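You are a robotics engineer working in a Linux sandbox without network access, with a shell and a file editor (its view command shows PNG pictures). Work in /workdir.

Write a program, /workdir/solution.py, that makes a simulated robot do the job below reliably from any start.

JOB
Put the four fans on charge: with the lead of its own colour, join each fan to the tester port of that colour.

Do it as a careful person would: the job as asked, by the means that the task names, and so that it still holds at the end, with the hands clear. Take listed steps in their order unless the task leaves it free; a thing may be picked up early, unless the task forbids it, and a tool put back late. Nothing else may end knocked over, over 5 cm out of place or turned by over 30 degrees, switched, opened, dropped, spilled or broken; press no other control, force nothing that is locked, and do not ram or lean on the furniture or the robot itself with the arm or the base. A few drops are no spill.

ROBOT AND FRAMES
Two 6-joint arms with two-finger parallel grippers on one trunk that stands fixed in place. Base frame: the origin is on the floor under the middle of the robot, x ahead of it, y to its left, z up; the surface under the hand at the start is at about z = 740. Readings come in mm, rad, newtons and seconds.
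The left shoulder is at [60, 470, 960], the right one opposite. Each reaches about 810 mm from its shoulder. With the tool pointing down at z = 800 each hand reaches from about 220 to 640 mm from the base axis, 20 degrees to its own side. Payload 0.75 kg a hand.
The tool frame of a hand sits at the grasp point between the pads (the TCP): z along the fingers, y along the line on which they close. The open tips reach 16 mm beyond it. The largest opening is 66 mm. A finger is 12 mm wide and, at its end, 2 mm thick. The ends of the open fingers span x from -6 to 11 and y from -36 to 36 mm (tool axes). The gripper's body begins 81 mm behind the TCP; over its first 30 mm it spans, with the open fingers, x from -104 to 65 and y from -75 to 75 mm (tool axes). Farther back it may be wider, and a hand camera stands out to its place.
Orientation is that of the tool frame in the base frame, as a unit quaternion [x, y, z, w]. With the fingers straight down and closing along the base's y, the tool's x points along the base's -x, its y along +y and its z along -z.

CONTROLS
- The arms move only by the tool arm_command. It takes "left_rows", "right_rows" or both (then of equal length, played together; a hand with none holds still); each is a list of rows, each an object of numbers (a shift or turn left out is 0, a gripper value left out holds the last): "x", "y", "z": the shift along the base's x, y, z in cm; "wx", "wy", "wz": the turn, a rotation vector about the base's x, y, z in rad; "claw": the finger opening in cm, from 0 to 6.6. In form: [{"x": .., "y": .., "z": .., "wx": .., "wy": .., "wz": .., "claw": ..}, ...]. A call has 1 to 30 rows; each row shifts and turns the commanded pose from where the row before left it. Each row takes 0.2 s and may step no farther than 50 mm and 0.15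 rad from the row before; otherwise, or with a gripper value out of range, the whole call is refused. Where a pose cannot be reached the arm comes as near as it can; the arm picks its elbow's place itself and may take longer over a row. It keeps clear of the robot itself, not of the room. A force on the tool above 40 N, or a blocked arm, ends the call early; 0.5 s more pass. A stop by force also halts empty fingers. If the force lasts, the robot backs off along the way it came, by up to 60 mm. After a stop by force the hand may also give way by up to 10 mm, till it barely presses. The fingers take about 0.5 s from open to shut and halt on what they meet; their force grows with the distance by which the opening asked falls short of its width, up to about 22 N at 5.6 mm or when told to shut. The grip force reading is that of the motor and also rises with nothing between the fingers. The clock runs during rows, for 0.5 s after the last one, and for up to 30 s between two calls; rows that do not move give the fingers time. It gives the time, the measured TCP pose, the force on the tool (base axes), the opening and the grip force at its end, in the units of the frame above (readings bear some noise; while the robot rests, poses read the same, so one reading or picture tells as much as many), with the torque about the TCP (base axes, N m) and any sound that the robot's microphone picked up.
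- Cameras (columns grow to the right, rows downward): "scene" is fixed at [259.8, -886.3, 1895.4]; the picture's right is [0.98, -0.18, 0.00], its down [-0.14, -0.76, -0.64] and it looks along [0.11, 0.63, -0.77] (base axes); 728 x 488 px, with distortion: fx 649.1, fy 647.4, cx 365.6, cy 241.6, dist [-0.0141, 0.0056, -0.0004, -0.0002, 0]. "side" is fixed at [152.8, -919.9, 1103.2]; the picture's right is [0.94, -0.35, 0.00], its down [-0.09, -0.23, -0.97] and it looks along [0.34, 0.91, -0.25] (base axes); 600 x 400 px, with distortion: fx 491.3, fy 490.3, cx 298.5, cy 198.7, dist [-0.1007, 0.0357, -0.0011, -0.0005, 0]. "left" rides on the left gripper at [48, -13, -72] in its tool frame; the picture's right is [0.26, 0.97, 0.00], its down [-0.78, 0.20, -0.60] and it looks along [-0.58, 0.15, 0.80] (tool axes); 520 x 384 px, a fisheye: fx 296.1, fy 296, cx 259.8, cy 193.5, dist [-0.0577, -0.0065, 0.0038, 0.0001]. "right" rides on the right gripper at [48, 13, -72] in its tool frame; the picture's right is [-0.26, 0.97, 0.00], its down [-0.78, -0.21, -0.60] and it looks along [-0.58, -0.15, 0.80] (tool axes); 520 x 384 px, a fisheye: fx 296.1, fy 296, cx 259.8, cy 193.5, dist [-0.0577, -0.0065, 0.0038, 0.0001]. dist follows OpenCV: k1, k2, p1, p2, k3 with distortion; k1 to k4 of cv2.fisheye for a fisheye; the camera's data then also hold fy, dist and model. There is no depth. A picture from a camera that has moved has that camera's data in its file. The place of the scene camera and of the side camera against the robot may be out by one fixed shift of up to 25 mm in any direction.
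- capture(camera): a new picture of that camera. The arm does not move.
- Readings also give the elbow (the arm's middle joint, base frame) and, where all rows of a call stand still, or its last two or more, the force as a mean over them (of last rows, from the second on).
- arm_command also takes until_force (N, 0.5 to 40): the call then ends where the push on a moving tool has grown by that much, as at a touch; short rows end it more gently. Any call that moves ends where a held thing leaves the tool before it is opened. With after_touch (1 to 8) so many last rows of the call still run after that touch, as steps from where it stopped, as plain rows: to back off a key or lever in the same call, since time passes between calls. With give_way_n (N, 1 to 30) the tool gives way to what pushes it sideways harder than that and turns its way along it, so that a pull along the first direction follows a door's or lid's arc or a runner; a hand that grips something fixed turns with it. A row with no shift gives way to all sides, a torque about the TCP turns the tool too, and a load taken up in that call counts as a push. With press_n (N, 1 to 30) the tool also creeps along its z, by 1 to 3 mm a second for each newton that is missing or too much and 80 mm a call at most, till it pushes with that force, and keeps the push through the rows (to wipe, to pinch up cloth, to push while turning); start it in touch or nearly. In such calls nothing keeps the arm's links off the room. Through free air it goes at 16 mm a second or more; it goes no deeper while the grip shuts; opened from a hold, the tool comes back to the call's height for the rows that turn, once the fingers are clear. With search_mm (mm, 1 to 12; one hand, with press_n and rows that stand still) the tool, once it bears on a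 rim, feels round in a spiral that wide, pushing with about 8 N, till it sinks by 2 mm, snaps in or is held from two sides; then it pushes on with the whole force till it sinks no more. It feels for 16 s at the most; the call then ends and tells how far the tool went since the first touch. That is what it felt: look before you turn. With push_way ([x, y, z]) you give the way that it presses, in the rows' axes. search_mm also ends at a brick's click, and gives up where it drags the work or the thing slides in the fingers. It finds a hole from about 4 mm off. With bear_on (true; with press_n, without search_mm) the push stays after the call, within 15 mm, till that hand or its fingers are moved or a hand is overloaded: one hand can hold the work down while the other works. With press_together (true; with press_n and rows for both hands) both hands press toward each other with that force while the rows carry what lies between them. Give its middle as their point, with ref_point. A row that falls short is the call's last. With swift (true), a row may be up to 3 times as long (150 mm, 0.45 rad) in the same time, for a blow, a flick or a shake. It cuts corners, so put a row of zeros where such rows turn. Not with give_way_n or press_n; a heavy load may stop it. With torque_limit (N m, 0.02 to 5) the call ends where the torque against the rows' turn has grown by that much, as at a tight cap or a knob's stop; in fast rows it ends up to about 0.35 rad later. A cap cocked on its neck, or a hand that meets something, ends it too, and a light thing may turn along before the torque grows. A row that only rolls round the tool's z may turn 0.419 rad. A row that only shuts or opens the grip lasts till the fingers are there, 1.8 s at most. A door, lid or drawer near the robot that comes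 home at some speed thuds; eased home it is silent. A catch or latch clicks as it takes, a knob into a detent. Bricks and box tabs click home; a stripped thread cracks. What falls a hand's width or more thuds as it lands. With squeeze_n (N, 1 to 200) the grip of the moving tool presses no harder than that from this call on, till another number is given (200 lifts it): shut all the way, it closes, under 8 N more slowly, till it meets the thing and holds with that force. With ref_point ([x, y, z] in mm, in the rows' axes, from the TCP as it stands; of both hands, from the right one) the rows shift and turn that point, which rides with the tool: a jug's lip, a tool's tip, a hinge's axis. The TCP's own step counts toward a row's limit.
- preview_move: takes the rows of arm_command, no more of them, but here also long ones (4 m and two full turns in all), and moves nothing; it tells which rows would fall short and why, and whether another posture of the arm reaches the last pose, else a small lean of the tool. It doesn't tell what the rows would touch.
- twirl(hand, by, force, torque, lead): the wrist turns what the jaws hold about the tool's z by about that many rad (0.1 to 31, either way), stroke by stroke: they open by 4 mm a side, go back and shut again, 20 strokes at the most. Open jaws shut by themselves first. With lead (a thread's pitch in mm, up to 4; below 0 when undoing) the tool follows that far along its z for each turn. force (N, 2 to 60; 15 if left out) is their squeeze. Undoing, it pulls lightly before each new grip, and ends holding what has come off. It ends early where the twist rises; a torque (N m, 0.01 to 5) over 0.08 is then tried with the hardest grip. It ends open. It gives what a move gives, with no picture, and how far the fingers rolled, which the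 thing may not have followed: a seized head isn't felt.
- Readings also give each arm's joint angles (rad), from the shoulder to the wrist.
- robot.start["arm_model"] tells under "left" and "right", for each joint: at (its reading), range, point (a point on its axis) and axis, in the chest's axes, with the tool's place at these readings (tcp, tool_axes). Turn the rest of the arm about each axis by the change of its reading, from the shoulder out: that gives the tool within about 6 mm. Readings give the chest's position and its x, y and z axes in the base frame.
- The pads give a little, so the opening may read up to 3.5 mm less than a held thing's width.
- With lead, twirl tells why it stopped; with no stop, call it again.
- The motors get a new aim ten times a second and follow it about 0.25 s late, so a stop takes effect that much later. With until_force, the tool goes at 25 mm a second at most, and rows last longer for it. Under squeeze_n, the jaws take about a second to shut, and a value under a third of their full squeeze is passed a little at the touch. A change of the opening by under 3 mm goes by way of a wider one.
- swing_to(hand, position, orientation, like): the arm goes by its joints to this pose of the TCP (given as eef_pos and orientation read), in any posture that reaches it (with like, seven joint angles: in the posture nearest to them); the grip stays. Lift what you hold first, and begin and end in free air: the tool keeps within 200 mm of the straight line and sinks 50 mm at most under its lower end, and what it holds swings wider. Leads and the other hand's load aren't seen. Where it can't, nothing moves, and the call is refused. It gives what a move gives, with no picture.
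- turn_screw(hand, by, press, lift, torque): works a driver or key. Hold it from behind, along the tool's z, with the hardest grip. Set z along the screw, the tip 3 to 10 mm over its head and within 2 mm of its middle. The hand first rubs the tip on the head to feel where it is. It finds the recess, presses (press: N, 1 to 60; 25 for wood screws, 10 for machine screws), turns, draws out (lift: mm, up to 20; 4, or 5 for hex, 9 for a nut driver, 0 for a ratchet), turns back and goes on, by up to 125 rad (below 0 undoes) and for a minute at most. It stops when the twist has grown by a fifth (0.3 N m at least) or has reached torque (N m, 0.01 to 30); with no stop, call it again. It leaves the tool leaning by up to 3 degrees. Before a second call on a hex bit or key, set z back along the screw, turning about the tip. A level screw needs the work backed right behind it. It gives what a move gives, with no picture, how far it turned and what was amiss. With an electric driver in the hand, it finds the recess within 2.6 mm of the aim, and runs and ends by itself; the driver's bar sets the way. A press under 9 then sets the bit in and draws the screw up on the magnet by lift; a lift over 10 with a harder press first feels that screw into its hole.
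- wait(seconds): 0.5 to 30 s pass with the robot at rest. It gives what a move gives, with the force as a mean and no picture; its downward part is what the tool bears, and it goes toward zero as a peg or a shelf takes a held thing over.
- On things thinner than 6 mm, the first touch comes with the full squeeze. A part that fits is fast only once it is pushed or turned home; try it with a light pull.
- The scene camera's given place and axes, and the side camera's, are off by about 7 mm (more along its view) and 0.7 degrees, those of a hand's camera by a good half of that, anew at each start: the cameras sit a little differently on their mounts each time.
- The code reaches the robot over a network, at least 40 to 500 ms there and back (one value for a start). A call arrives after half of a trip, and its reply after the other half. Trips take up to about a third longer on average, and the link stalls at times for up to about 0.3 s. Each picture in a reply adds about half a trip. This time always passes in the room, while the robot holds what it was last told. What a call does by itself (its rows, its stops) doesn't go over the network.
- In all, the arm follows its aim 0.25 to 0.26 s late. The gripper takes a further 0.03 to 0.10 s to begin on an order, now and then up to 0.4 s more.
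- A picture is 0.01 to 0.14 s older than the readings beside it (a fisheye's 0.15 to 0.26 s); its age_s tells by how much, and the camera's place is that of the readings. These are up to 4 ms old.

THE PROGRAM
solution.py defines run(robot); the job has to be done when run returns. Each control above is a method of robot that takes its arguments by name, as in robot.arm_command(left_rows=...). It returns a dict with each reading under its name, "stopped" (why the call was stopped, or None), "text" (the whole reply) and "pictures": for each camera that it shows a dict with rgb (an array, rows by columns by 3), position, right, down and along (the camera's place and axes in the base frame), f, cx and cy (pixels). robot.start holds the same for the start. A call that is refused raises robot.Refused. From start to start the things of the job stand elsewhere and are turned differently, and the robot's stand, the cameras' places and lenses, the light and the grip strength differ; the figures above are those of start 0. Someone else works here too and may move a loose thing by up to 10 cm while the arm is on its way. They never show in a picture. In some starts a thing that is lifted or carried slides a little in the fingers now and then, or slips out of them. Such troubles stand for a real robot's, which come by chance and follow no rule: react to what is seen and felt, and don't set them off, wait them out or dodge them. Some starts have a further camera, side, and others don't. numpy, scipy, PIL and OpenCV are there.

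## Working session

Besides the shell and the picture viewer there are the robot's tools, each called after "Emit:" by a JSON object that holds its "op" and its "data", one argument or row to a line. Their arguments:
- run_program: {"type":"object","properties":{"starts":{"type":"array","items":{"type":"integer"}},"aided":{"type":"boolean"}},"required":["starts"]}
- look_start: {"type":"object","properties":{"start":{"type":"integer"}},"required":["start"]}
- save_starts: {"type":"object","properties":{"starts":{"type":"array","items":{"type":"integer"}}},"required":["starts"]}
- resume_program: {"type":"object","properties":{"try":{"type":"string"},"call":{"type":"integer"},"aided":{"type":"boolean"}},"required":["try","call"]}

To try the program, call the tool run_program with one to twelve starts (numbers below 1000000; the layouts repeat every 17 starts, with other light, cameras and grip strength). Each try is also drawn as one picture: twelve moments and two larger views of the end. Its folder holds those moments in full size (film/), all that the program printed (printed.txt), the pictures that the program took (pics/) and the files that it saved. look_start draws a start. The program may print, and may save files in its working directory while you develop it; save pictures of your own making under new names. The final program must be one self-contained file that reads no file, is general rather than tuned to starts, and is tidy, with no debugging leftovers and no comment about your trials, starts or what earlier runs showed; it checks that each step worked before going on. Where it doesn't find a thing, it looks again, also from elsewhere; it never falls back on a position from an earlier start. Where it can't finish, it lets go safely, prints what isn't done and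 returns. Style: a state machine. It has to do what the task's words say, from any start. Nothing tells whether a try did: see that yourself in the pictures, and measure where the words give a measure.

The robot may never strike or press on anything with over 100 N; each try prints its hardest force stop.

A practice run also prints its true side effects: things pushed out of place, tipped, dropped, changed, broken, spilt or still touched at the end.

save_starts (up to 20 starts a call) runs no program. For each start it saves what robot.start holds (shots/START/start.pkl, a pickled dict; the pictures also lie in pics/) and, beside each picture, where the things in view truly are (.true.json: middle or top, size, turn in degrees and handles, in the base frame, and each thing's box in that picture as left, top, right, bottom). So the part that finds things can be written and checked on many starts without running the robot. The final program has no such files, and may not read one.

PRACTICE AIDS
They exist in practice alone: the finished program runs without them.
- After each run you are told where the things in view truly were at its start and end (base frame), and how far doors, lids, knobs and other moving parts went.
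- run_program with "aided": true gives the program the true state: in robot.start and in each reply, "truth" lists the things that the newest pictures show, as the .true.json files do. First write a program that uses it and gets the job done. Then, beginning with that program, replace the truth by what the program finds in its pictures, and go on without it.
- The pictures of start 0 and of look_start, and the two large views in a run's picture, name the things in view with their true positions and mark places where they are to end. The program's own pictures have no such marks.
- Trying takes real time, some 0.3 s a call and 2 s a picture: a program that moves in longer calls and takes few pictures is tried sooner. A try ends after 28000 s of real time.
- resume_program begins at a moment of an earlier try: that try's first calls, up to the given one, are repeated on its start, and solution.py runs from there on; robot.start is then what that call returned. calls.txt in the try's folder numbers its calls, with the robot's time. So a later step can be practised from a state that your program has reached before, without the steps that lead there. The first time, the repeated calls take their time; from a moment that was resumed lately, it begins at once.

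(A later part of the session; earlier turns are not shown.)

```bash
cd /workdir && cp old/final_v2.py solution.py; grep -v -E "shows|creep|push \[" $(ls -d runs/* | tail -1)/out.txt | cut -c1-200 | head -30
```

```text
== restart call 375 t=499 ('green', 'narrow') sb 8.0 
  track 381 True 68 75 [0.11 0.18 0.06]
  grasp True w 15.2 hand roll 0
  grip_in_socket (array([-15.73, 124.75,  24.85]), array([ 1.3,  0.1, -0.2])) gw [-14.  125.   30.7] ypr[0. 0. 0.] s1.00 d0
   !call 388 stopped None heard pop 
  draw_out True [ 39.42 540.64 431.49]
  cpu 6.3
== deliver call 392 t=532 ('green', 'wide') sb 0.5 
== insert call 394 t=540 ('green', 'wide') sb 0.5 
  track 395 True 51 59 [-0.09  0.06 -0.05]
  held 395 True [3.9 0.3 4.9] ypr[ 0.2 -1.4  0.2] s0.71 w 15.1
  track 399 True 38 43 [-0.22 -0.11 -0.06]
  held 399 True [3.3 0.3 5. ] ypr[0.2 0.9 0.2] s0.86 w 15.1
   !call 406 stopped None heard snap 
  push_home True held ('green', 'wide')
END seated 4 calls 412 t 559.8 {('green', 'wide'): 0.5, ('purple', 'wide'): 0.5, ('yellow', 'wide'): 0.5, ('green', 'narrow'): 0}
```

```bash
cd /workdir && cp -r src old/src_v12 && python3 dev/build.py && python3 -m py_compile final.py && (python3 -m pyflakes final.py 2>/dev/null; true); wc -l final.py; awk 'length>120' final.py | wc -l; grep -n -E "take_from_socket|unplug|open\(|pickle|truth|/workdir" final.py; head -22 final.py; cp final.py old/final_v3.py; cp final.py solution.py
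```

```text
lines 2183 long []
2183 final.py
0
"""Join each of four fans to the tester port of its colour with the lead of that colour.

All places are in the bench frame: the origin lies on the table under the middle of the tester's
front, x points into the tester, y to the left and z up. Units are mm and rad. Each arm finds this
frame with its own camera and learns from it how far its readings are off.
"""
from collections import Counter, defaultdict, namedtuple
from copy import copy
from itertools import product

import cv2
import numpy as np
from scipy.ndimage import gaussian_filter1d
from scipy.optimize import least_squares
from scipy.sparse.csgraph import dijkstra
from scipy.spatial.transform import Rotation

TABLE_Z = 740.0
HUES = {"green": 139, "purple": 260, "blue": 218, "yellow": 47}
LEAD_SATURATIONS = {"green": 0.55, "purple": 0.5, "blue": 0.7, "yellow": 0.76}
CHROMA = {"green": (-0.6, 1.0, -0.4), "purple": (0.1, -1.0, 0.9),
          "blue": (-0.9, -0.1, 1.0), "yellow": (0.65, 0.35, -1.0)}
```

Emit:
{"op": "run_program", "data": {
  "starts": [222,223,224,225,227,228,229,230,232,233,236,241]
}}

```text
start 222: the program ran to its end; ended at 946 s after 760 calls; force stops 1, the hardest at 40 N; side effects: none; picture: runs/064_start222/film.png
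truly, at the start (base frame, mm): purple lead middle [278.0, 438.0, 742.0]; purple wide plug middle [398.0, 459.0, 744.0], turned -92.0 degrees; purple narrow plug middle [395.0, 411.0, 744.0], turned -92.0 degrees; green lead middle [601.0, 107.0, 743.0]; green wide plug middle [608.0, 231.0, 744.0], turned -47.0 degrees; green narrow plug middle [632.0, 193.0, 744.0], turned -52.0 degrees; yellow lead middle [266.0, -92.0, 741.0]; yellow wide plug middle [387.0, -107.0, 744.0], turned -109.0 degrees; yellow narrow plug middle [370.0, -152.0, 744.0], turned -109.0 degrees; blue lead middle [455.0, -390.0, 742.0]; blue wide plug middle [551.0, -314.0, 744.0], turned -63.0 degrees; blue narrow plug middle [571.0, -357.0, 744.0], turned -63.0 degrees; hand fan middle [555.0, 209.0, 898.0], turned -90.0 degrees; hand fan middle [555.0, 103.0, 898.0], turned -90.0 degrees; hand fan middle [555.0, -3.0, 898.0], turned -90.0 degrees; hand fan middle [555.0, -109.0, 898.0], turned -90.0 degrees
truly, at the end (base frame, mm): purple lead middle [414.0, 188.0, 786.0]; purple wide plug middle [448.0, 92.0, 771.0], turned -90.0 degrees; purple narrow plug middle [512.0, 209.0, 871.0], turned -90.0 degrees; green lead middle [404.0, 101.0, 804.0]; green wide plug middle [447.0, 175.0, 771.0], turned 90.0 degrees; green narrow plug middle [512.0, 103.0, 871.0], turned -90.0 degrees; yellow lead middle [378.0, -12.0, 815.0]; yellow wide plug middle [447.0, -75.0, 771.0], turned -90.0 degrees; yellow narrow plug middle [511.0, -3.0, 870.0], turned -90.0 degrees; blue lead middle [389.0, -89.0, 784.0]; blue wide plug middle [447.0, 8.0, 771.0], turned -90.0 degrees; blue narrow plug middle [512.0, -109.0, 871.0], turned -90.0 degrees; hand fan middle [555.0, 209.0, 898.0], turned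 -90.0 degrees

start 223: the program ran to its end; ended at 573 s after 471 calls; force stops 0; side effects: none; picture: runs/064_start223/film.png
truly, at the start (base frame, mm): purple lead middle [334.0, 395.0, 742.0]; purple wide plug middle [415.0, 485.0, 744.0], turned -53.0 degrees; purple narrow plug middle [443.0, 446.0, 744.0], turned -53.0 degrees; green lead middle [535.0, 348.0, 742.0]; green wide plug middle [634.0, 294.0, 744.0], turned -115.0 degrees; green narrow plug middle [612.0, 251.0, 744.0], turned -115.0 degrees; yellow lead middle [315.0, -213.0, 742.0]; yellow wide plug middle [424.0, -159.0, 744.0], turned -75.0 degrees; yellow narrow plug middle [435.0, -205.0, 744.0], turned -75.0 degrees; blue lead middle [477.0, -435.0, 742.0]; blue wide plug middle [554.0, -341.0, 744.0], turned -51.0 degrees; blue narrow plug middle [584.0, -379.0, 744.0], turned -51.0 degrees; hand fan middle [555.0, 209.0, 898.0], turned -90.0 degrees; hand fan middle [555.0, 103.0, 898.0], turned -90.0 degrees; hand fan middle [555.0, -109.0, 898.0], turned -90.0 degrees; hand fan middle [555.0, -3.0, 898.0], turned -90.0 degrees
truly, at the end (base frame, mm): purple lead middle [389.0, 191.0, 805.0]; purple wide plug middle [447.0, 92.0, 771.0], turned -90.0 degrees; purple narrow plug middle [512.0, 210.0, 872.0], turned 90.0 degrees; green lead middle [400.0, 104.0, 801.0]; green wide plug middle [446.0, 175.0, 771.0], turned -90.0 degrees; green narrow plug middle [511.0, 103.0, 872.0], turned 91.0 degrees; yellow lead middle [378.0, -13.0, 811.0]; yellow wide plug middle [448.0, -75.0, 771.0], turned -90.0 degrees; yellow narrow plug middle [512.0, -3.0, 871.0], turned -90.0 degrees; blue lead middle [384.0, -87.0, 793.0]; blue wide plug middle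 [448.0, 8.0, 771.0], turned -90.0 degrees; blue narrow plug middle [512.0, -109.0, 871.0], turned -90.0 degrees; hand fan middle [555.0, 209.0, 898.0], turned -90.0 degrees

start 224: the program ran to its end; ended at 879 s after 654 calls; force stops 0; side effects: none; picture: runs/064_start224/film.png
truly, at the start (base frame, mm): purple lead middle [402.0, 535.0, 742.0]; purple wide plug middle [515.0, 491.0, 744.0], turned -122.0 degrees; purple narrow plug middle [489.0, 451.0, 744.0], turned -122.0 degrees; green lead middle [564.0, 321.0, 743.0]; green wide plug middle [631.0, 260.0, 744.0], turned -114.0 degrees; green narrow plug middle [611.0, 216.0, 744.0], turned -114.0 degrees; yellow lead middle [382.0, -181.0, 742.0]; yellow wide plug middle [502.0, -198.0, 744.0], turned -103.0 degrees; yellow narrow plug middle [493.0, -212.0, 744.0], turned -102.0 degrees; blue lead middle [454.0, -292.0, 742.0]; blue wide plug middle [565.0, -343.0, 744.0], turned -125.0 degrees; blue narrow plug middle [535.0, -381.0, 744.0], turned -128.0 degrees; hand fan middle [555.0, -109.0, 898.0], turned -90.0 degrees; hand fan middle [555.0, -3.0, 898.0], turned -90.0 degrees; hand fan middle [555.0, 209.0, 898.0], turned -90.0 degrees; hand fan middle [555.0, 103.0, 898.0], turned -90.0 degrees
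truly, at the end (base frame, mm): purple lead middle [402.0, 180.0, 781.0]; purple wide plug middle [447.0, 92.0, 771.0], turned -90.0 degrees; purple narrow plug middle [511.0, 209.0, 872.0], turned -89.0 degrees; green lead middle [411.0, 169.0, 787.0]; green wide plug middle [447.0, 175.0, 771.0], turned -90.0 degrees; green narrow plug middle [511.0, 103.0, 870.0], turned 90.0 degrees; yellow lead middle [380.0, -9.0, 809.0]; yellow wide plug middle [448.0, -75.0, 771.0], turned -90.0 degrees; yellow narrow plug middle [511.0, -3.0, 872.0], turned -90.0 degrees; blue lead middle [385.0, -88.0, 791.0]; blue wide plug middle [447.0, 8.0, 771.0], turned -90.0 degrees; blue narrow plug middle [512.0, -109.0, 871.0], turned -90.0 degrees; hand fan middle [555.0, 209.0, 898.0], turned -90.0 degrees

start 225: the program ran to its end; ended at 533 s after 430 calls; force stops 0; side effects: none; picture: runs/064_start225/film.png
truly, at the start (base frame, mm): purple lead middle [488.0, 443.0, 742.0]; purple wide plug middle [605.0, 474.0, 744.0], turned -86.0 degrees; purple narrow plug middle [607.0, 426.0, 744.0], turned -86.0 degrees; green lead middle [497.0, 329.0, 742.0]; green wide plug middle [612.0, 371.0, 744.0], turned -82.0 degrees; green narrow plug middle [618.0, 323.0, 744.0], turned -82.0 degrees; yellow lead middle [323.0, -176.0, 742.0]; yellow wide plug middle [438.0, -215.0, 744.0], turned -120.0 degrees; yellow narrow plug middle [413.0, -256.0, 744.0], turned -120.0 degrees; blue lead middle [373.0, -395.0, 742.0]; blue wide plug middle [470.0, -321.0, 744.0], turned -64.0 degrees; blue narrow plug middle [490.0, -365.0, 744.0], turned -64.0 degrees; hand fan middle [555.0, -109.0, 898.0], turned -90.0 degrees; hand fan middle [555.0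, -3.0, 898.0], turned -90.0 degrees; hand fan middle [555.0, 209.0, 898.0], turned -90.0 degrees; hand fan middle [555.0, 103.0, 898.0], turned -90.0 degrees
truly, at the end (base frame, mm): purple lead middle [405.0, 195.0, 781.0]; purple wide plug middle [447.0, 92.0, 770.0], turned -90.0 degrees; purple narrow plug middle [511.0, 209.0, 871.0], turned 90.0 degrees; green lead middle [433.0, 180.0, 796.0]; green wide plug middle [447.0, 175.0, 771.0], turned -90.0 degrees; green narrow plug middle [511.0, 103.0, 871.0], turned -90.0 degrees; yellow lead middle [380.0, -9.0, 808.0]; yellow wide plug middle [447.0, -75.0, 771.0], turned -90.0 degrees; yellow narrow plug middle [512.0, -3.0, 871.0], turned -90.0 degrees; blue lead middle [385.0, -86.0, 790.0]; blue wide plug middle [447.0, 8.0, 770.0], turned -90.0 degrees; blue narrow plug middle [512.0, -109.0, 871.0], turned -90.0 degrees; hand fan middle [555.0, 209.0, 898.0], turned -90.0 degrees

start 227: the program ran to its end; ended at 946 s after 645 calls; force stops 0; side effects: none; picture: runs/064_start227/film.png
truly, at the start (base frame, mm): purple lead middle [404.0, 399.0, 742.0]; purple wide plug middle [511.0, 414.0, 744.0], turned -72.0 degrees; purple narrow plug middle [525.0, 368.0, 744.0], turned -72.0 degrees; green lead middle [296.0, 319.0, 742.0]; green wide plug middle [407.0, 370.0, 744.0], turned -77.0 degrees; green narrow plug middle [417.0, 323.0, 744.0], turned -77.0 degrees; yellow lead middle [272.0, -277.0, 742.0]; yellow wide plug middle [370.0, -205.0, 744.0], turned -64.0 degrees; yellow narrow plug middle [389.0, -249.0, 744.0], turned -65.0 degrees; blue lead middle [334.0, -341.0, 742.0]; blue wide plug middle [453.0, -317.0, 744.0], turned -90.0 degrees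; blue narrow plug middle [452.0, -365.0, 744.0], turned -90.0 degrees; hand fan middle [455.0, -109.0, 898.0], turned -90.0 degrees; hand fan middle [455.0, 209.0, 898.0], turned -90.0 degrees; hand fan middle [455.0, -3.0, 898.0], turned -90.0 degrees; hand fan middle [455.0, 103.0, 898.0], turned -90.0 degrees
truly, at the end (base frame, mm): purple lead middle [328.0, 120.0, 786.0]; purple wide plug middle [348.0, 92.0, 771.0], turned 90.0 degrees; purple narrow plug middle [411.0, 209.0, 871.0], turned -90.0 degrees; green lead middle [343.0, 185.0, 803.0]; green wide plug middle [347.0, 174.0, 770.0], turned -89.0 degrees; green narrow plug middle [412.0, 103.0, 871.0], turned -90.0 degrees; yellow lead middle [281.0, -8.0, 807.0]; yellow wide plug middle [347.0, -75.0, 771.0], turned -90.0 degrees; yellow narrow plug middle [412.0, -3.0, 871.0], turned -90.0 degrees; blue lead middle [286.0, -87.0, 790.0]; blue wide plug middle [348.0, 8.0, 771.0], turned -90.0 degrees; blue narrow plug middle [411.0, -109.0, 871.0], turned -90.0 degrees; hand fan middle [455.0, 209.0, 898.0], turned -90.0 degrees

start 228: the program ran to its end; ended at 2021 s after 1191 calls; force stops 0; side effects: none; picture: runs/064_start228/film.png
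truly, at the start (base frame, mm): purple lead middle [338.0, 607.0, 742.0]; purple wide plug middle [450.0, 560.0, 744.0], turned -124.0 degrees; purple narrow plug middle [422.0, 521.0, 744.0], turned -124.0 degrees; green lead middle [419.0, 478.0, 742.0]; green wide plug middle [540.0, 504.0, 744.0], turned -94.0 degrees; green narrow plug middle [535.0, 456.0, 744.0], turned -94.0 degrees; yellow lead middle [279.0, -175.0, 743.0]; yellow wide plug middle [371.0, -95.0, 744.0], turned -60.0 degrees; yellow narrow plug middle [394.0, -137.0, 745.0], turned -60.0 degrees; blue lead middle [417.0, -150.0, 742.0]; blue wide plug middle [538.0, -137.0, 744.0], turned -95.0 degrees; blue narrow plug middle [533.0, -185.0, 744.0], turned -95.0 degrees; hand fan middle [505.0, 309.0, 898.0], turned -90.0 degrees; hand fan middle [505.0, 203.0, 898.0], turned -90.0 degrees; hand fan middle [505.0, -9.0, 898.0], turned -90.0 degrees; hand fan middle [505.0, 97.0, 898.0], turned -90.0 degrees
truly, at the end (base frame, mm): purple lead middle [370.0, 290.0, 786.0]; purple wide plug middle [398.0, 192.0, 771.0], turned -90.0 degrees; purple narrow plug middle [460.0, 309.0, 871.0], turned -89.0 degrees; green lead middle [385.0, 262.0, 800.0]; green wide plug middle [397.0, 275.0, 771.0], turned -90.0 degrees; green narrow plug middle [461.0, 203.0, 871.0], turned -89.0 degrees; yellow lead middle [324.0, 47.0, 830.0]; yellow wide plug middle [398.0, 25.0, 771.0], turned -90.0 degrees; yellow narrow plug middle [462.0, 97.0, 871.0], turned -90.0 degrees; blue lead middle [352.0, 45.0, 798.0]; blue wide plug middle [397.0, 107.0, 771.0], turned -89.0 degrees; blue narrow plug middle [462.0, -9.0, 871.0], turned 90.0 degrees; hand fan middle [505.0, 309.0, 898.0], turned -90.0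 degrees; hand fan middle [505.0, 203.0, 898.0], turned -90.0 degrees

start 229: the program ran to its end; ended at 519 s after 372 calls; force stops 0; side effects: none; picture: runs/064_start229/film.png
truly, at the start (base frame, mm): purple lead middle [466.0, 322.0, 742.0]; purple wide plug middle [561.0, 398.0, 744.0], turned -63.0 degrees; purple narrow plug middle [582.0, 355.0, 744.0], turned -63.0 degrees; green lead middle [317.0, 244.0, 742.0]; green wide plug middle [431.0, 202.0, 744.0], turned -122.0 degrees; green narrow plug middle [405.0, 162.0, 744.0], turned -122.0 degrees; yellow lead middle [474.0, -289.0, 742.0]; yellow wide plug middle [596.0, -286.0, 744.0], turned -100.0 degrees; yellow narrow plug middle [587.0, -333.0, 744.0], turned -100.0 degrees; blue lead middle [341.0, -375.0, 742.0]; blue wide plug middle [461.0, -394.0, 744.0], turned -110.0 degrees; blue narrow plug middle [443.0, -439.0, 744.0], turned -110.0 degrees; hand fan middle [555.0, -159.0, 898.0], turned -90.0 degrees; hand fan middle [555.0, -53.0, 898.0], turned -90.0 degrees; hand fan middle [555.0, 159.0, 898.0], turned -90.0 degrees; hand fan middle [555.0, 53.0, 898.0], turned -90.0 degrees
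truly, at the end (base frame, mm): purple lead middle [405.0, 137.0, 794.0]; purple wide plug middle [447.0, 43.0, 771.0], turned -90.0 degrees; purple narrow plug middle [511.0, 159.0, 872.0], turned -90.0 degrees; green lead middle [402.0, 50.0, 802.0]; green wide plug middle [447.0, 125.0, 771.0], turned -90.0 degrees; green narrow plug middle [512.0, 53.0, 871.0], turned 90.0 degrees; yellow lead middle [379.0, -61.0, 808.0]; yellow wide plug middle [447.0, -125.0, 771.0], turned -90.0 degrees; yellow narrow plug middle [512.0, -53.0, 871.0], turned -90.0 degrees; blue lead middle [383.0, -135.0, 792.0]; blue wide plug middle [447.0, -42.0, 771.0], turned -90.0 degrees; blue narrow plug middle [512.0, -159.0, 871.0], turned -90.0 degrees

start 230: the program ran to its end; ended at 602 s after 455 calls; force stops 0; side effects: none; picture: runs/064_start230/film.png
truly, at the start (base frame, mm): purple lead middle [450.0, 517.0, 742.0]; purple wide plug middle [571.0, 512.0, 744.0], turned -104.0 degrees; purple narrow plug middle [559.0, 465.0, 744.0], turned -104.0 degrees; green lead middle [288.0, 271.0, 742.0]; green wide plug middle [410.0, 274.0, 744.0], turned -100.0 degrees; green narrow plug middle [400.0, 227.0, 744.0], turned -100.0 degrees; yellow lead middle [359.0, -206.0, 742.0]; yellow wide plug middle [467.0, -151.0, 744.0], turned -74.0 degrees; yellow narrow plug middle [479.0, -197.0, 744.0], turned -74.0 degrees; blue lead middle [305.0, -386.0, 742.0]; blue wide plug middle [385.0, -296.0, 744.0], turned -53.0 degrees; blue narrow plug middle [413.0, -335.0, 744.0], turned -53.0 degrees; hand fan middle [555.0, -59.0, 898.0], turned -90.0 degrees; hand fan middle [555.0, 153.0, 898.0], turned -90.0 degrees; hand fan middle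 [555.0, 47.0, 898.0], turned -90.0 degrees; hand fan middle [555.0, 259.0, 898.0], turned -90.0 degrees
truly, at the end (base frame, mm): purple lead middle [407.0, 239.0, 788.0]; purple wide plug middle [447.0, 142.0, 771.0], turned -90.0 degrees; purple narrow plug middle [512.0, 259.0, 871.0], turned -90.0 degrees; green lead middle [400.0, 154.0, 803.0]; green wide plug middle [447.0, 225.0, 770.0], turned -90.0 degrees; green narrow plug middle [512.0, 153.0, 871.0], turned 90.0 degrees; yellow lead middle [378.0, 39.0, 811.0]; yellow wide plug middle [447.0, -25.0, 771.0], turned -90.0 degrees; yellow narrow plug middle [511.0, 47.0, 871.0], turned -89.0 degrees; blue lead middle [383.0, -35.0, 792.0]; blue wide plug middle [447.0, 58.0, 771.0], turned -90.0 degrees; blue narrow plug middle [511.0, -59.0, 870.0], turned -90.0 degrees; hand fan middle [555.0, 259.0, 898.0], turned -90.0 degrees

start 232: the program ran to its end; ended at 683 s after 513 calls; force stops 0; side effects: none; picture: runs/064_start232/film.png
truly, at the start (base frame, mm): purple lead middle [402.0, 540.0, 742.0]; purple wide plug middle [522.0, 521.0, 744.0], turned -110.0 degrees; purple narrow plug middle [504.0, 476.0, 744.0], turned -110.0 degrees; green lead middle [279.0, 266.0, 742.0]; green wide plug middle [400.0, 282.0, 744.0], turned -94.0 degrees; green narrow plug middle [395.0, 234.0, 744.0], turned -94.0 degrees; yellow lead middle [284.0, -131.0, 742.0]; yellow wide plug middle [390.0, -70.0, 744.0], turned -72.0 degrees; yellow narrow plug middle [404.0, -116.0, 744.0], turned -72.0 degrees; blue lead middle [448.0, -269.0, 742.0]; blue wide plug middle [558.0, -217.0, 744.0], turned -76.0 degrees; blue narrow plug middle [568.0, -264.0, 744.0],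 turned -76.0 degrees; hand fan middle [555.0, -59.0, 898.0], turned -90.0 degrees; hand fan middle [555.0, 259.0, 898.0], turned -90.0 degrees; hand fan middle [555.0, 47.0, 898.0], turned -90.0 degrees; hand fan middle [555.0, 153.0, 898.0], turned -90.0 degrees
truly, at the end (base frame, mm): purple lead middle [399.0, 252.0, 792.0]; purple wide plug middle [447.0, 142.0, 771.0], turned -90.0 degrees; purple narrow plug middle [511.0, 259.0, 870.0], turned 90.0 degrees; green lead middle [397.0, 160.0, 803.0]; green wide plug middle [447.0, 225.0, 771.0], turned -90.0 degrees; green narrow plug middle [512.0, 153.0, 871.0], turned 90.0 degrees; yellow lead middle [405.0, 44.0, 784.0]; yellow wide plug middle [446.0, -25.0, 771.0], turned -91.0 degrees; yellow narrow plug middle [511.0, 47.0, 872.0], turned -90.0 degrees; blue lead middle [387.0, -34.0, 785.0]; blue wide plug middle [447.0, 58.0, 771.0], turned -90.0 degrees; blue narrow plug middle [512.0, -59.0, 871.0], turned -90.0 degrees; hand fan middle [555.0, 259.0, 898.0], turned -90.0 degrees

start 233: the program ran to its end; ended at 1618 s after 1009 calls; force stops 0; side effects: none; picture: runs/064_start233/film.png
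truly, at the start (base frame, mm): purple lead middle [398.0, 450.0, 742.0]; purple wide plug middle [508.0, 502.0, 744.0], turned -76.0 degrees; purple narrow plug middle [518.0, 456.0, 744.0], turned -76.0 degrees; green lead middle [301.0, 391.0, 742.0]; green wide plug middle [422.0, 373.0, 744.0], turned -110.0 degrees; green narrow plug middle [404.0, 328.0, 744.0], turned -110.0 degrees; yellow lead middle [358.0, -216.0, 742.0]; yellow wide plug middle [452.0, -139.0, 744.0], turned -62.0 degrees; yellow narrow plug middle [474.0, -182.0, 744.0], turned -62.0 degrees; blue lead middle [507.0, -263.0, 742.0]; blue wide plug middle [611.0, -201.0, 744.0], turned -70.0 degrees; blue narrow plug middle [626.0, -246.0, 744.0], turned -70.0 degrees; hand fan middle [555.0, -59.0, 898.0], turned -90.0 degrees; hand fan middle [555.0, 47.0, 898.0], turned -90.0 degrees; hand fan middle [555.0, 259.0, 898.0], turned -90.0 degrees; hand fan middle [555.0, 153.0, 898.0], turned -90.0 degrees
truly, at the end (base frame, mm): purple lead middle [413.0, 252.0, 781.0]; purple wide plug middle [447.0, 142.0, 771.0], turned -90.0 degrees; purple narrow plug middle [511.0, 260.0, 872.0], turned 89.0 degrees; green lead middle [420.0, 242.0, 793.0]; green wide plug middle [447.0, 226.0, 771.0], turned -94.0 degrees; green narrow plug middle [511.0, 154.0, 872.0], turned -90.0 degrees; yellow lead middle [428.0, 58.0, 784.0]; yellow wide plug middle [447.0, -25.0, 771.0], turned -89.0 degrees; yellow narrow plug middle [511.0, 48.0, 871.0], turned 89.0 degrees; blue lead middle [390.0, -41.0, 787.0]; blue wide plug middle [447.0, 58.0, 771.0], turned -90.0 degrees; blue narrow plug middle [511.0, -59.0, 871.0], turned -90.0 degrees; hand fan middle [555.0, 259.0, 898.0], turned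 -90.0 degrees

start 236: the program ran to its end; ended at 609 s after 426 calls; force stops 0; side effects: none; picture: runs/064_start236/film.png
truly, at the start (base frame, mm): purple lead middle [506.0, 472.0, 742.0]; purple wide plug middle [617.0, 423.0, 744.0], turned -125.0 degrees; purple narrow plug middle [588.0, 385.0, 744.0], turned -125.0 degrees; green lead middle [279.0, 433.0, 742.0]; green wide plug middle [399.0, 413.0, 744.0], turned -111.0 degrees; green narrow plug middle [381.0, 369.0, 744.0], turned -111.0 degrees; yellow lead middle [493.0, -270.0, 743.0]; yellow wide plug middle [574.0, -179.0, 744.0], turned -55.0 degrees; yellow narrow plug middle [601.0, -219.0, 744.0], turned -54.0 degrees; blue lead middle [466.0, -262.0, 744.0]; blue wide plug middle [587.0, -265.0, 745.0], turned -105.0 degrees; blue narrow plug middle [574.0, -315.0, 745.0], turned -98.0 degrees; hand fan middle [555.0, -59.0, 898.0], turned -90.0 degrees; hand fan middle [555.0, 47.0, 898.0], turned -90.0 degrees; hand fan middle [555.0, 259.0, 898.0], turned -90.0 degrees; hand fan middle [555.0, 153.0, 898.0], turned -90.0 degrees
truly, at the end (base frame, mm): purple lead middle [391.0, 238.0, 803.0]; purple wide plug middle [447.0, 142.0, 770.0], turned -90.0 degrees; purple narrow plug middle [511.0, 259.0, 869.0], turned 90.0 degrees; green lead middle [384.0, 170.0, 828.0]; green wide plug middle [447.0, 225.0, 771.0], turned -90.0 degrees; green narrow plug middle [511.0, 154.0, 872.0], turned -90.0 degrees; yellow lead middle [378.0, 33.0, 809.0]; yellow wide plug middle [448.0, -25.0, 771.0], turned -90.0 degrees; yellow narrow plug middle [511.0, 48.0, 870.0], turned -90.0 degrees; blue lead middle [390.0, -37.0, 782.0]; blue wide plug middle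 [447.0, 58.0, 771.0], turned -90.0 degrees; blue narrow plug middle [511.0, -59.0, 871.0], turned -90.0 degrees; hand fan middle [555.0, 259.0, 898.0], turned -90.0 degrees

start 241: the program ran to its end; ended at 934 s after 668 calls; force stops 0; side effects: none; picture: runs/064_start241/film.png
truly, at the start (base frame, mm): purple lead middle [402.0, 535.0, 742.0]; purple wide plug middle [516.0, 491.0, 744.0], turned -122.0 degrees; purple narrow plug middle [489.0, 451.0, 744.0], turned -122.0 degrees; green lead middle [565.0, 321.0, 743.0]; green wide plug middle [631.0, 259.0, 744.0], turned -114.0 degrees; yellow lead middle [382.0, -181.0, 742.0]; yellow wide plug middle [502.0, -198.0, 744.0], turned -103.0 degrees; yellow narrow plug middle [493.0, -212.0, 744.0], turned -102.0 degrees; blue lead middle [454.0, -292.0, 742.0]; blue wide plug middle [564.0, -344.0, 744.0], turned -125.0 degrees; blue narrow plug middle [535.0, -381.0, 744.0], turned -128.0 degrees; hand fan middle [555.0, 209.0, 898.0], turned -90.0 degrees; hand fan middle [555.0, 103.0, 898.0], turned -90.0 degrees; hand fan middle [555.0, -109.0, 898.0], turned -90.0 degrees; hand fan middle [555.0, -3.0, 898.0], turned -90.0 degrees
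truly, at the end (base frame, mm): purple lead middle [424.0, 165.0, 798.0]; purple wide plug middle [446.0, 93.0, 771.0], turned -94.0 degrees; purple narrow plug middle [511.0, 209.0, 871.0], turned -89.0 degrees; green lead middle [407.0, 185.0, 784.0]; green wide plug middle [447.0, 175.0, 771.0], turned -90.0 degrees; green narrow plug middle [512.0, 103.0, 871.0], turned -90.0 degrees; yellow lead middle [383.0, -6.0, 803.0]; yellow wide plug middle [448.0, -75.0, 771.0], turned -90.0 degrees; yellow narrow plug middle [512.0, -3.0, 870.0], turned -90.0 degrees; blue lead middle [386.0, -88.0, 788.0]; blue wide plug middle [446.0, 8.0, 770.0], turned -90.0 degrees; blue narrow plug middle [512.0, -109.0, 871.0], turned -90.0 degrees; hand fan middle [555.0, 209.0, 898.0], turned -90.0 degrees
```

```bash
cd /workdir; cmp solution.py old/final_v3.py && cmp solution.py runs/064_start222/solution.py && echo "final file = tested file"; for d in runs/064_*; do echo "$d printed:$(wc -c < $d/printed.txt) notes: $(grep -v -E '^[0-9]+ [0-9.]+ s (arm_command|capture|preview_move)$' $d/calls.txt | cut -c1-160 | head -4 | tr '\n' '|')"; done; grep -n -i -E "start [0-9]|trial|debug|TODO" solution.py | head
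```

```text
final file = tested file
runs/064_start222 printed:0 notes: 
runs/064_start223 printed:0 notes: 
runs/064_start224 printed:0 notes: 
runs/064_start225 printed:0 notes: 
runs/064_start227 printed:0 notes: 
runs/064_start228 printed:0 notes: 
runs/064_start229 printed:0 notes: 
runs/064_start230 printed:0 notes: 
runs/064_start232 printed:0 notes: 
runs/064_start233 printed:0 notes: 
runs/064_start236 printed:0 notes: 
runs/064_start241 printed:0 notes: 
```

View /workdir/runs/064_start228/film.png

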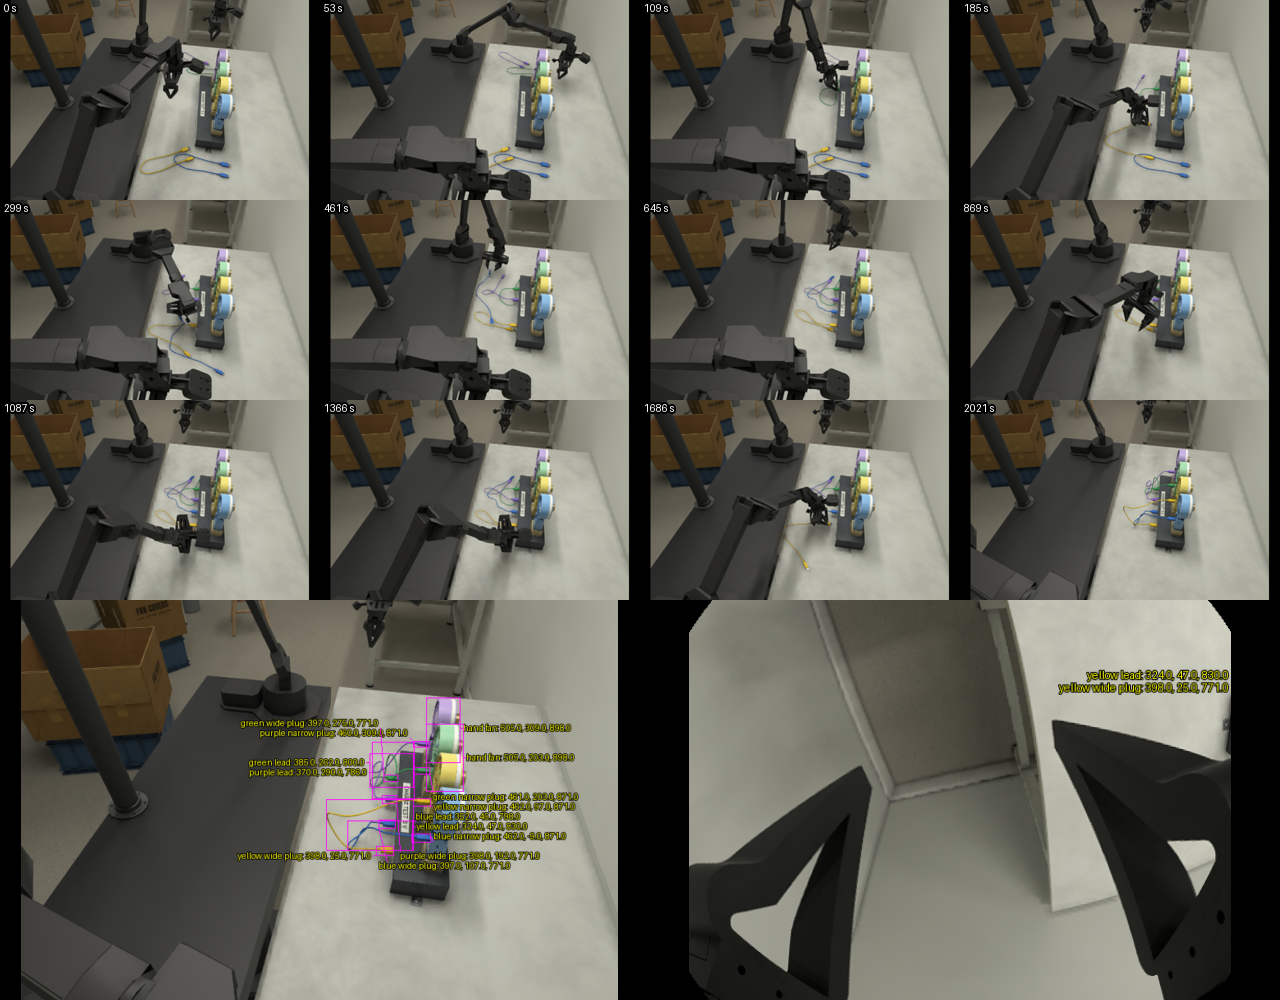

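View /workdir/runs/064_start233/film.png

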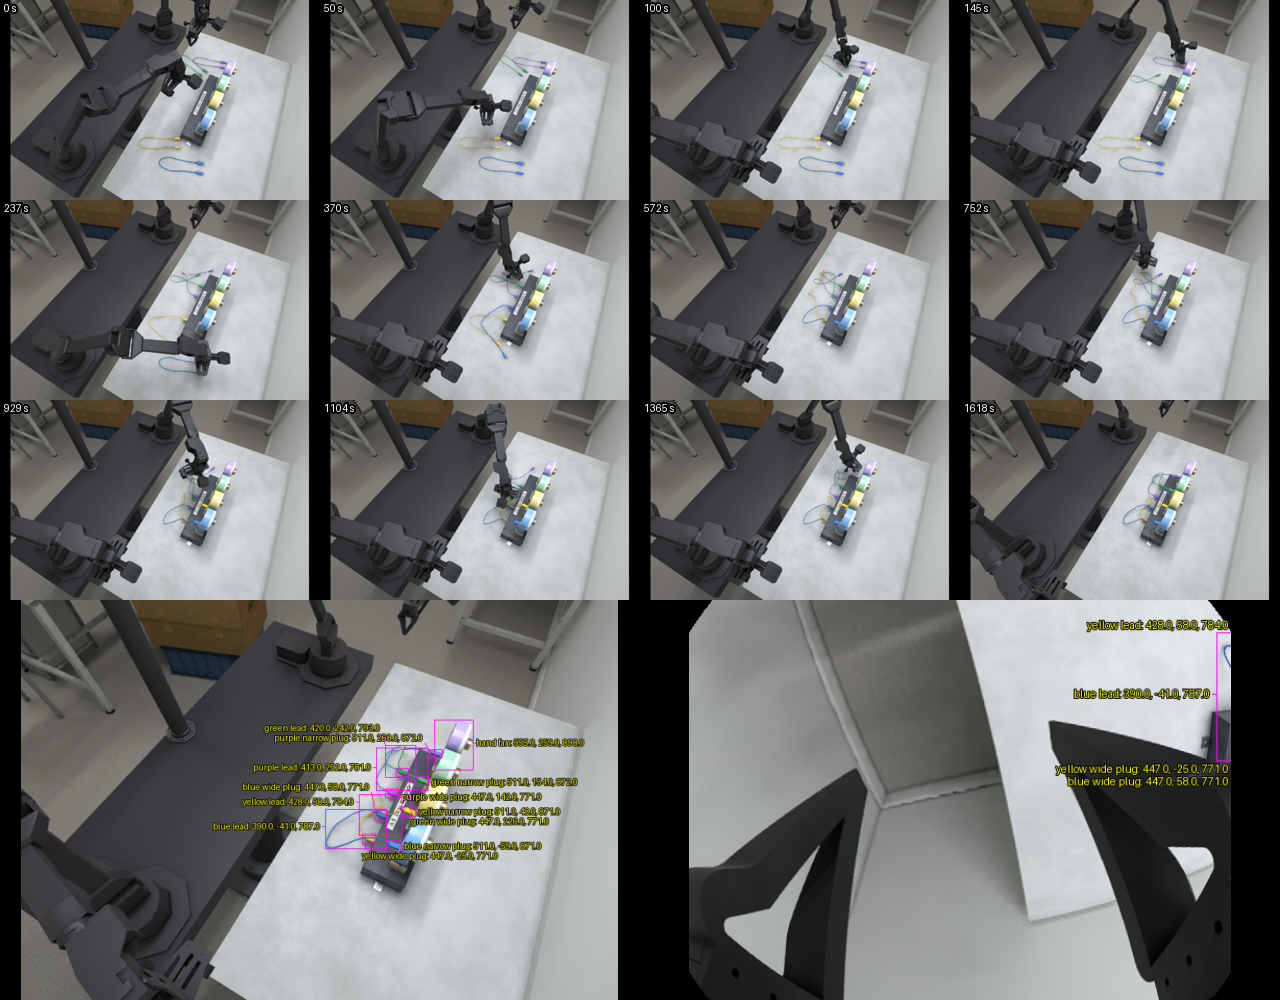

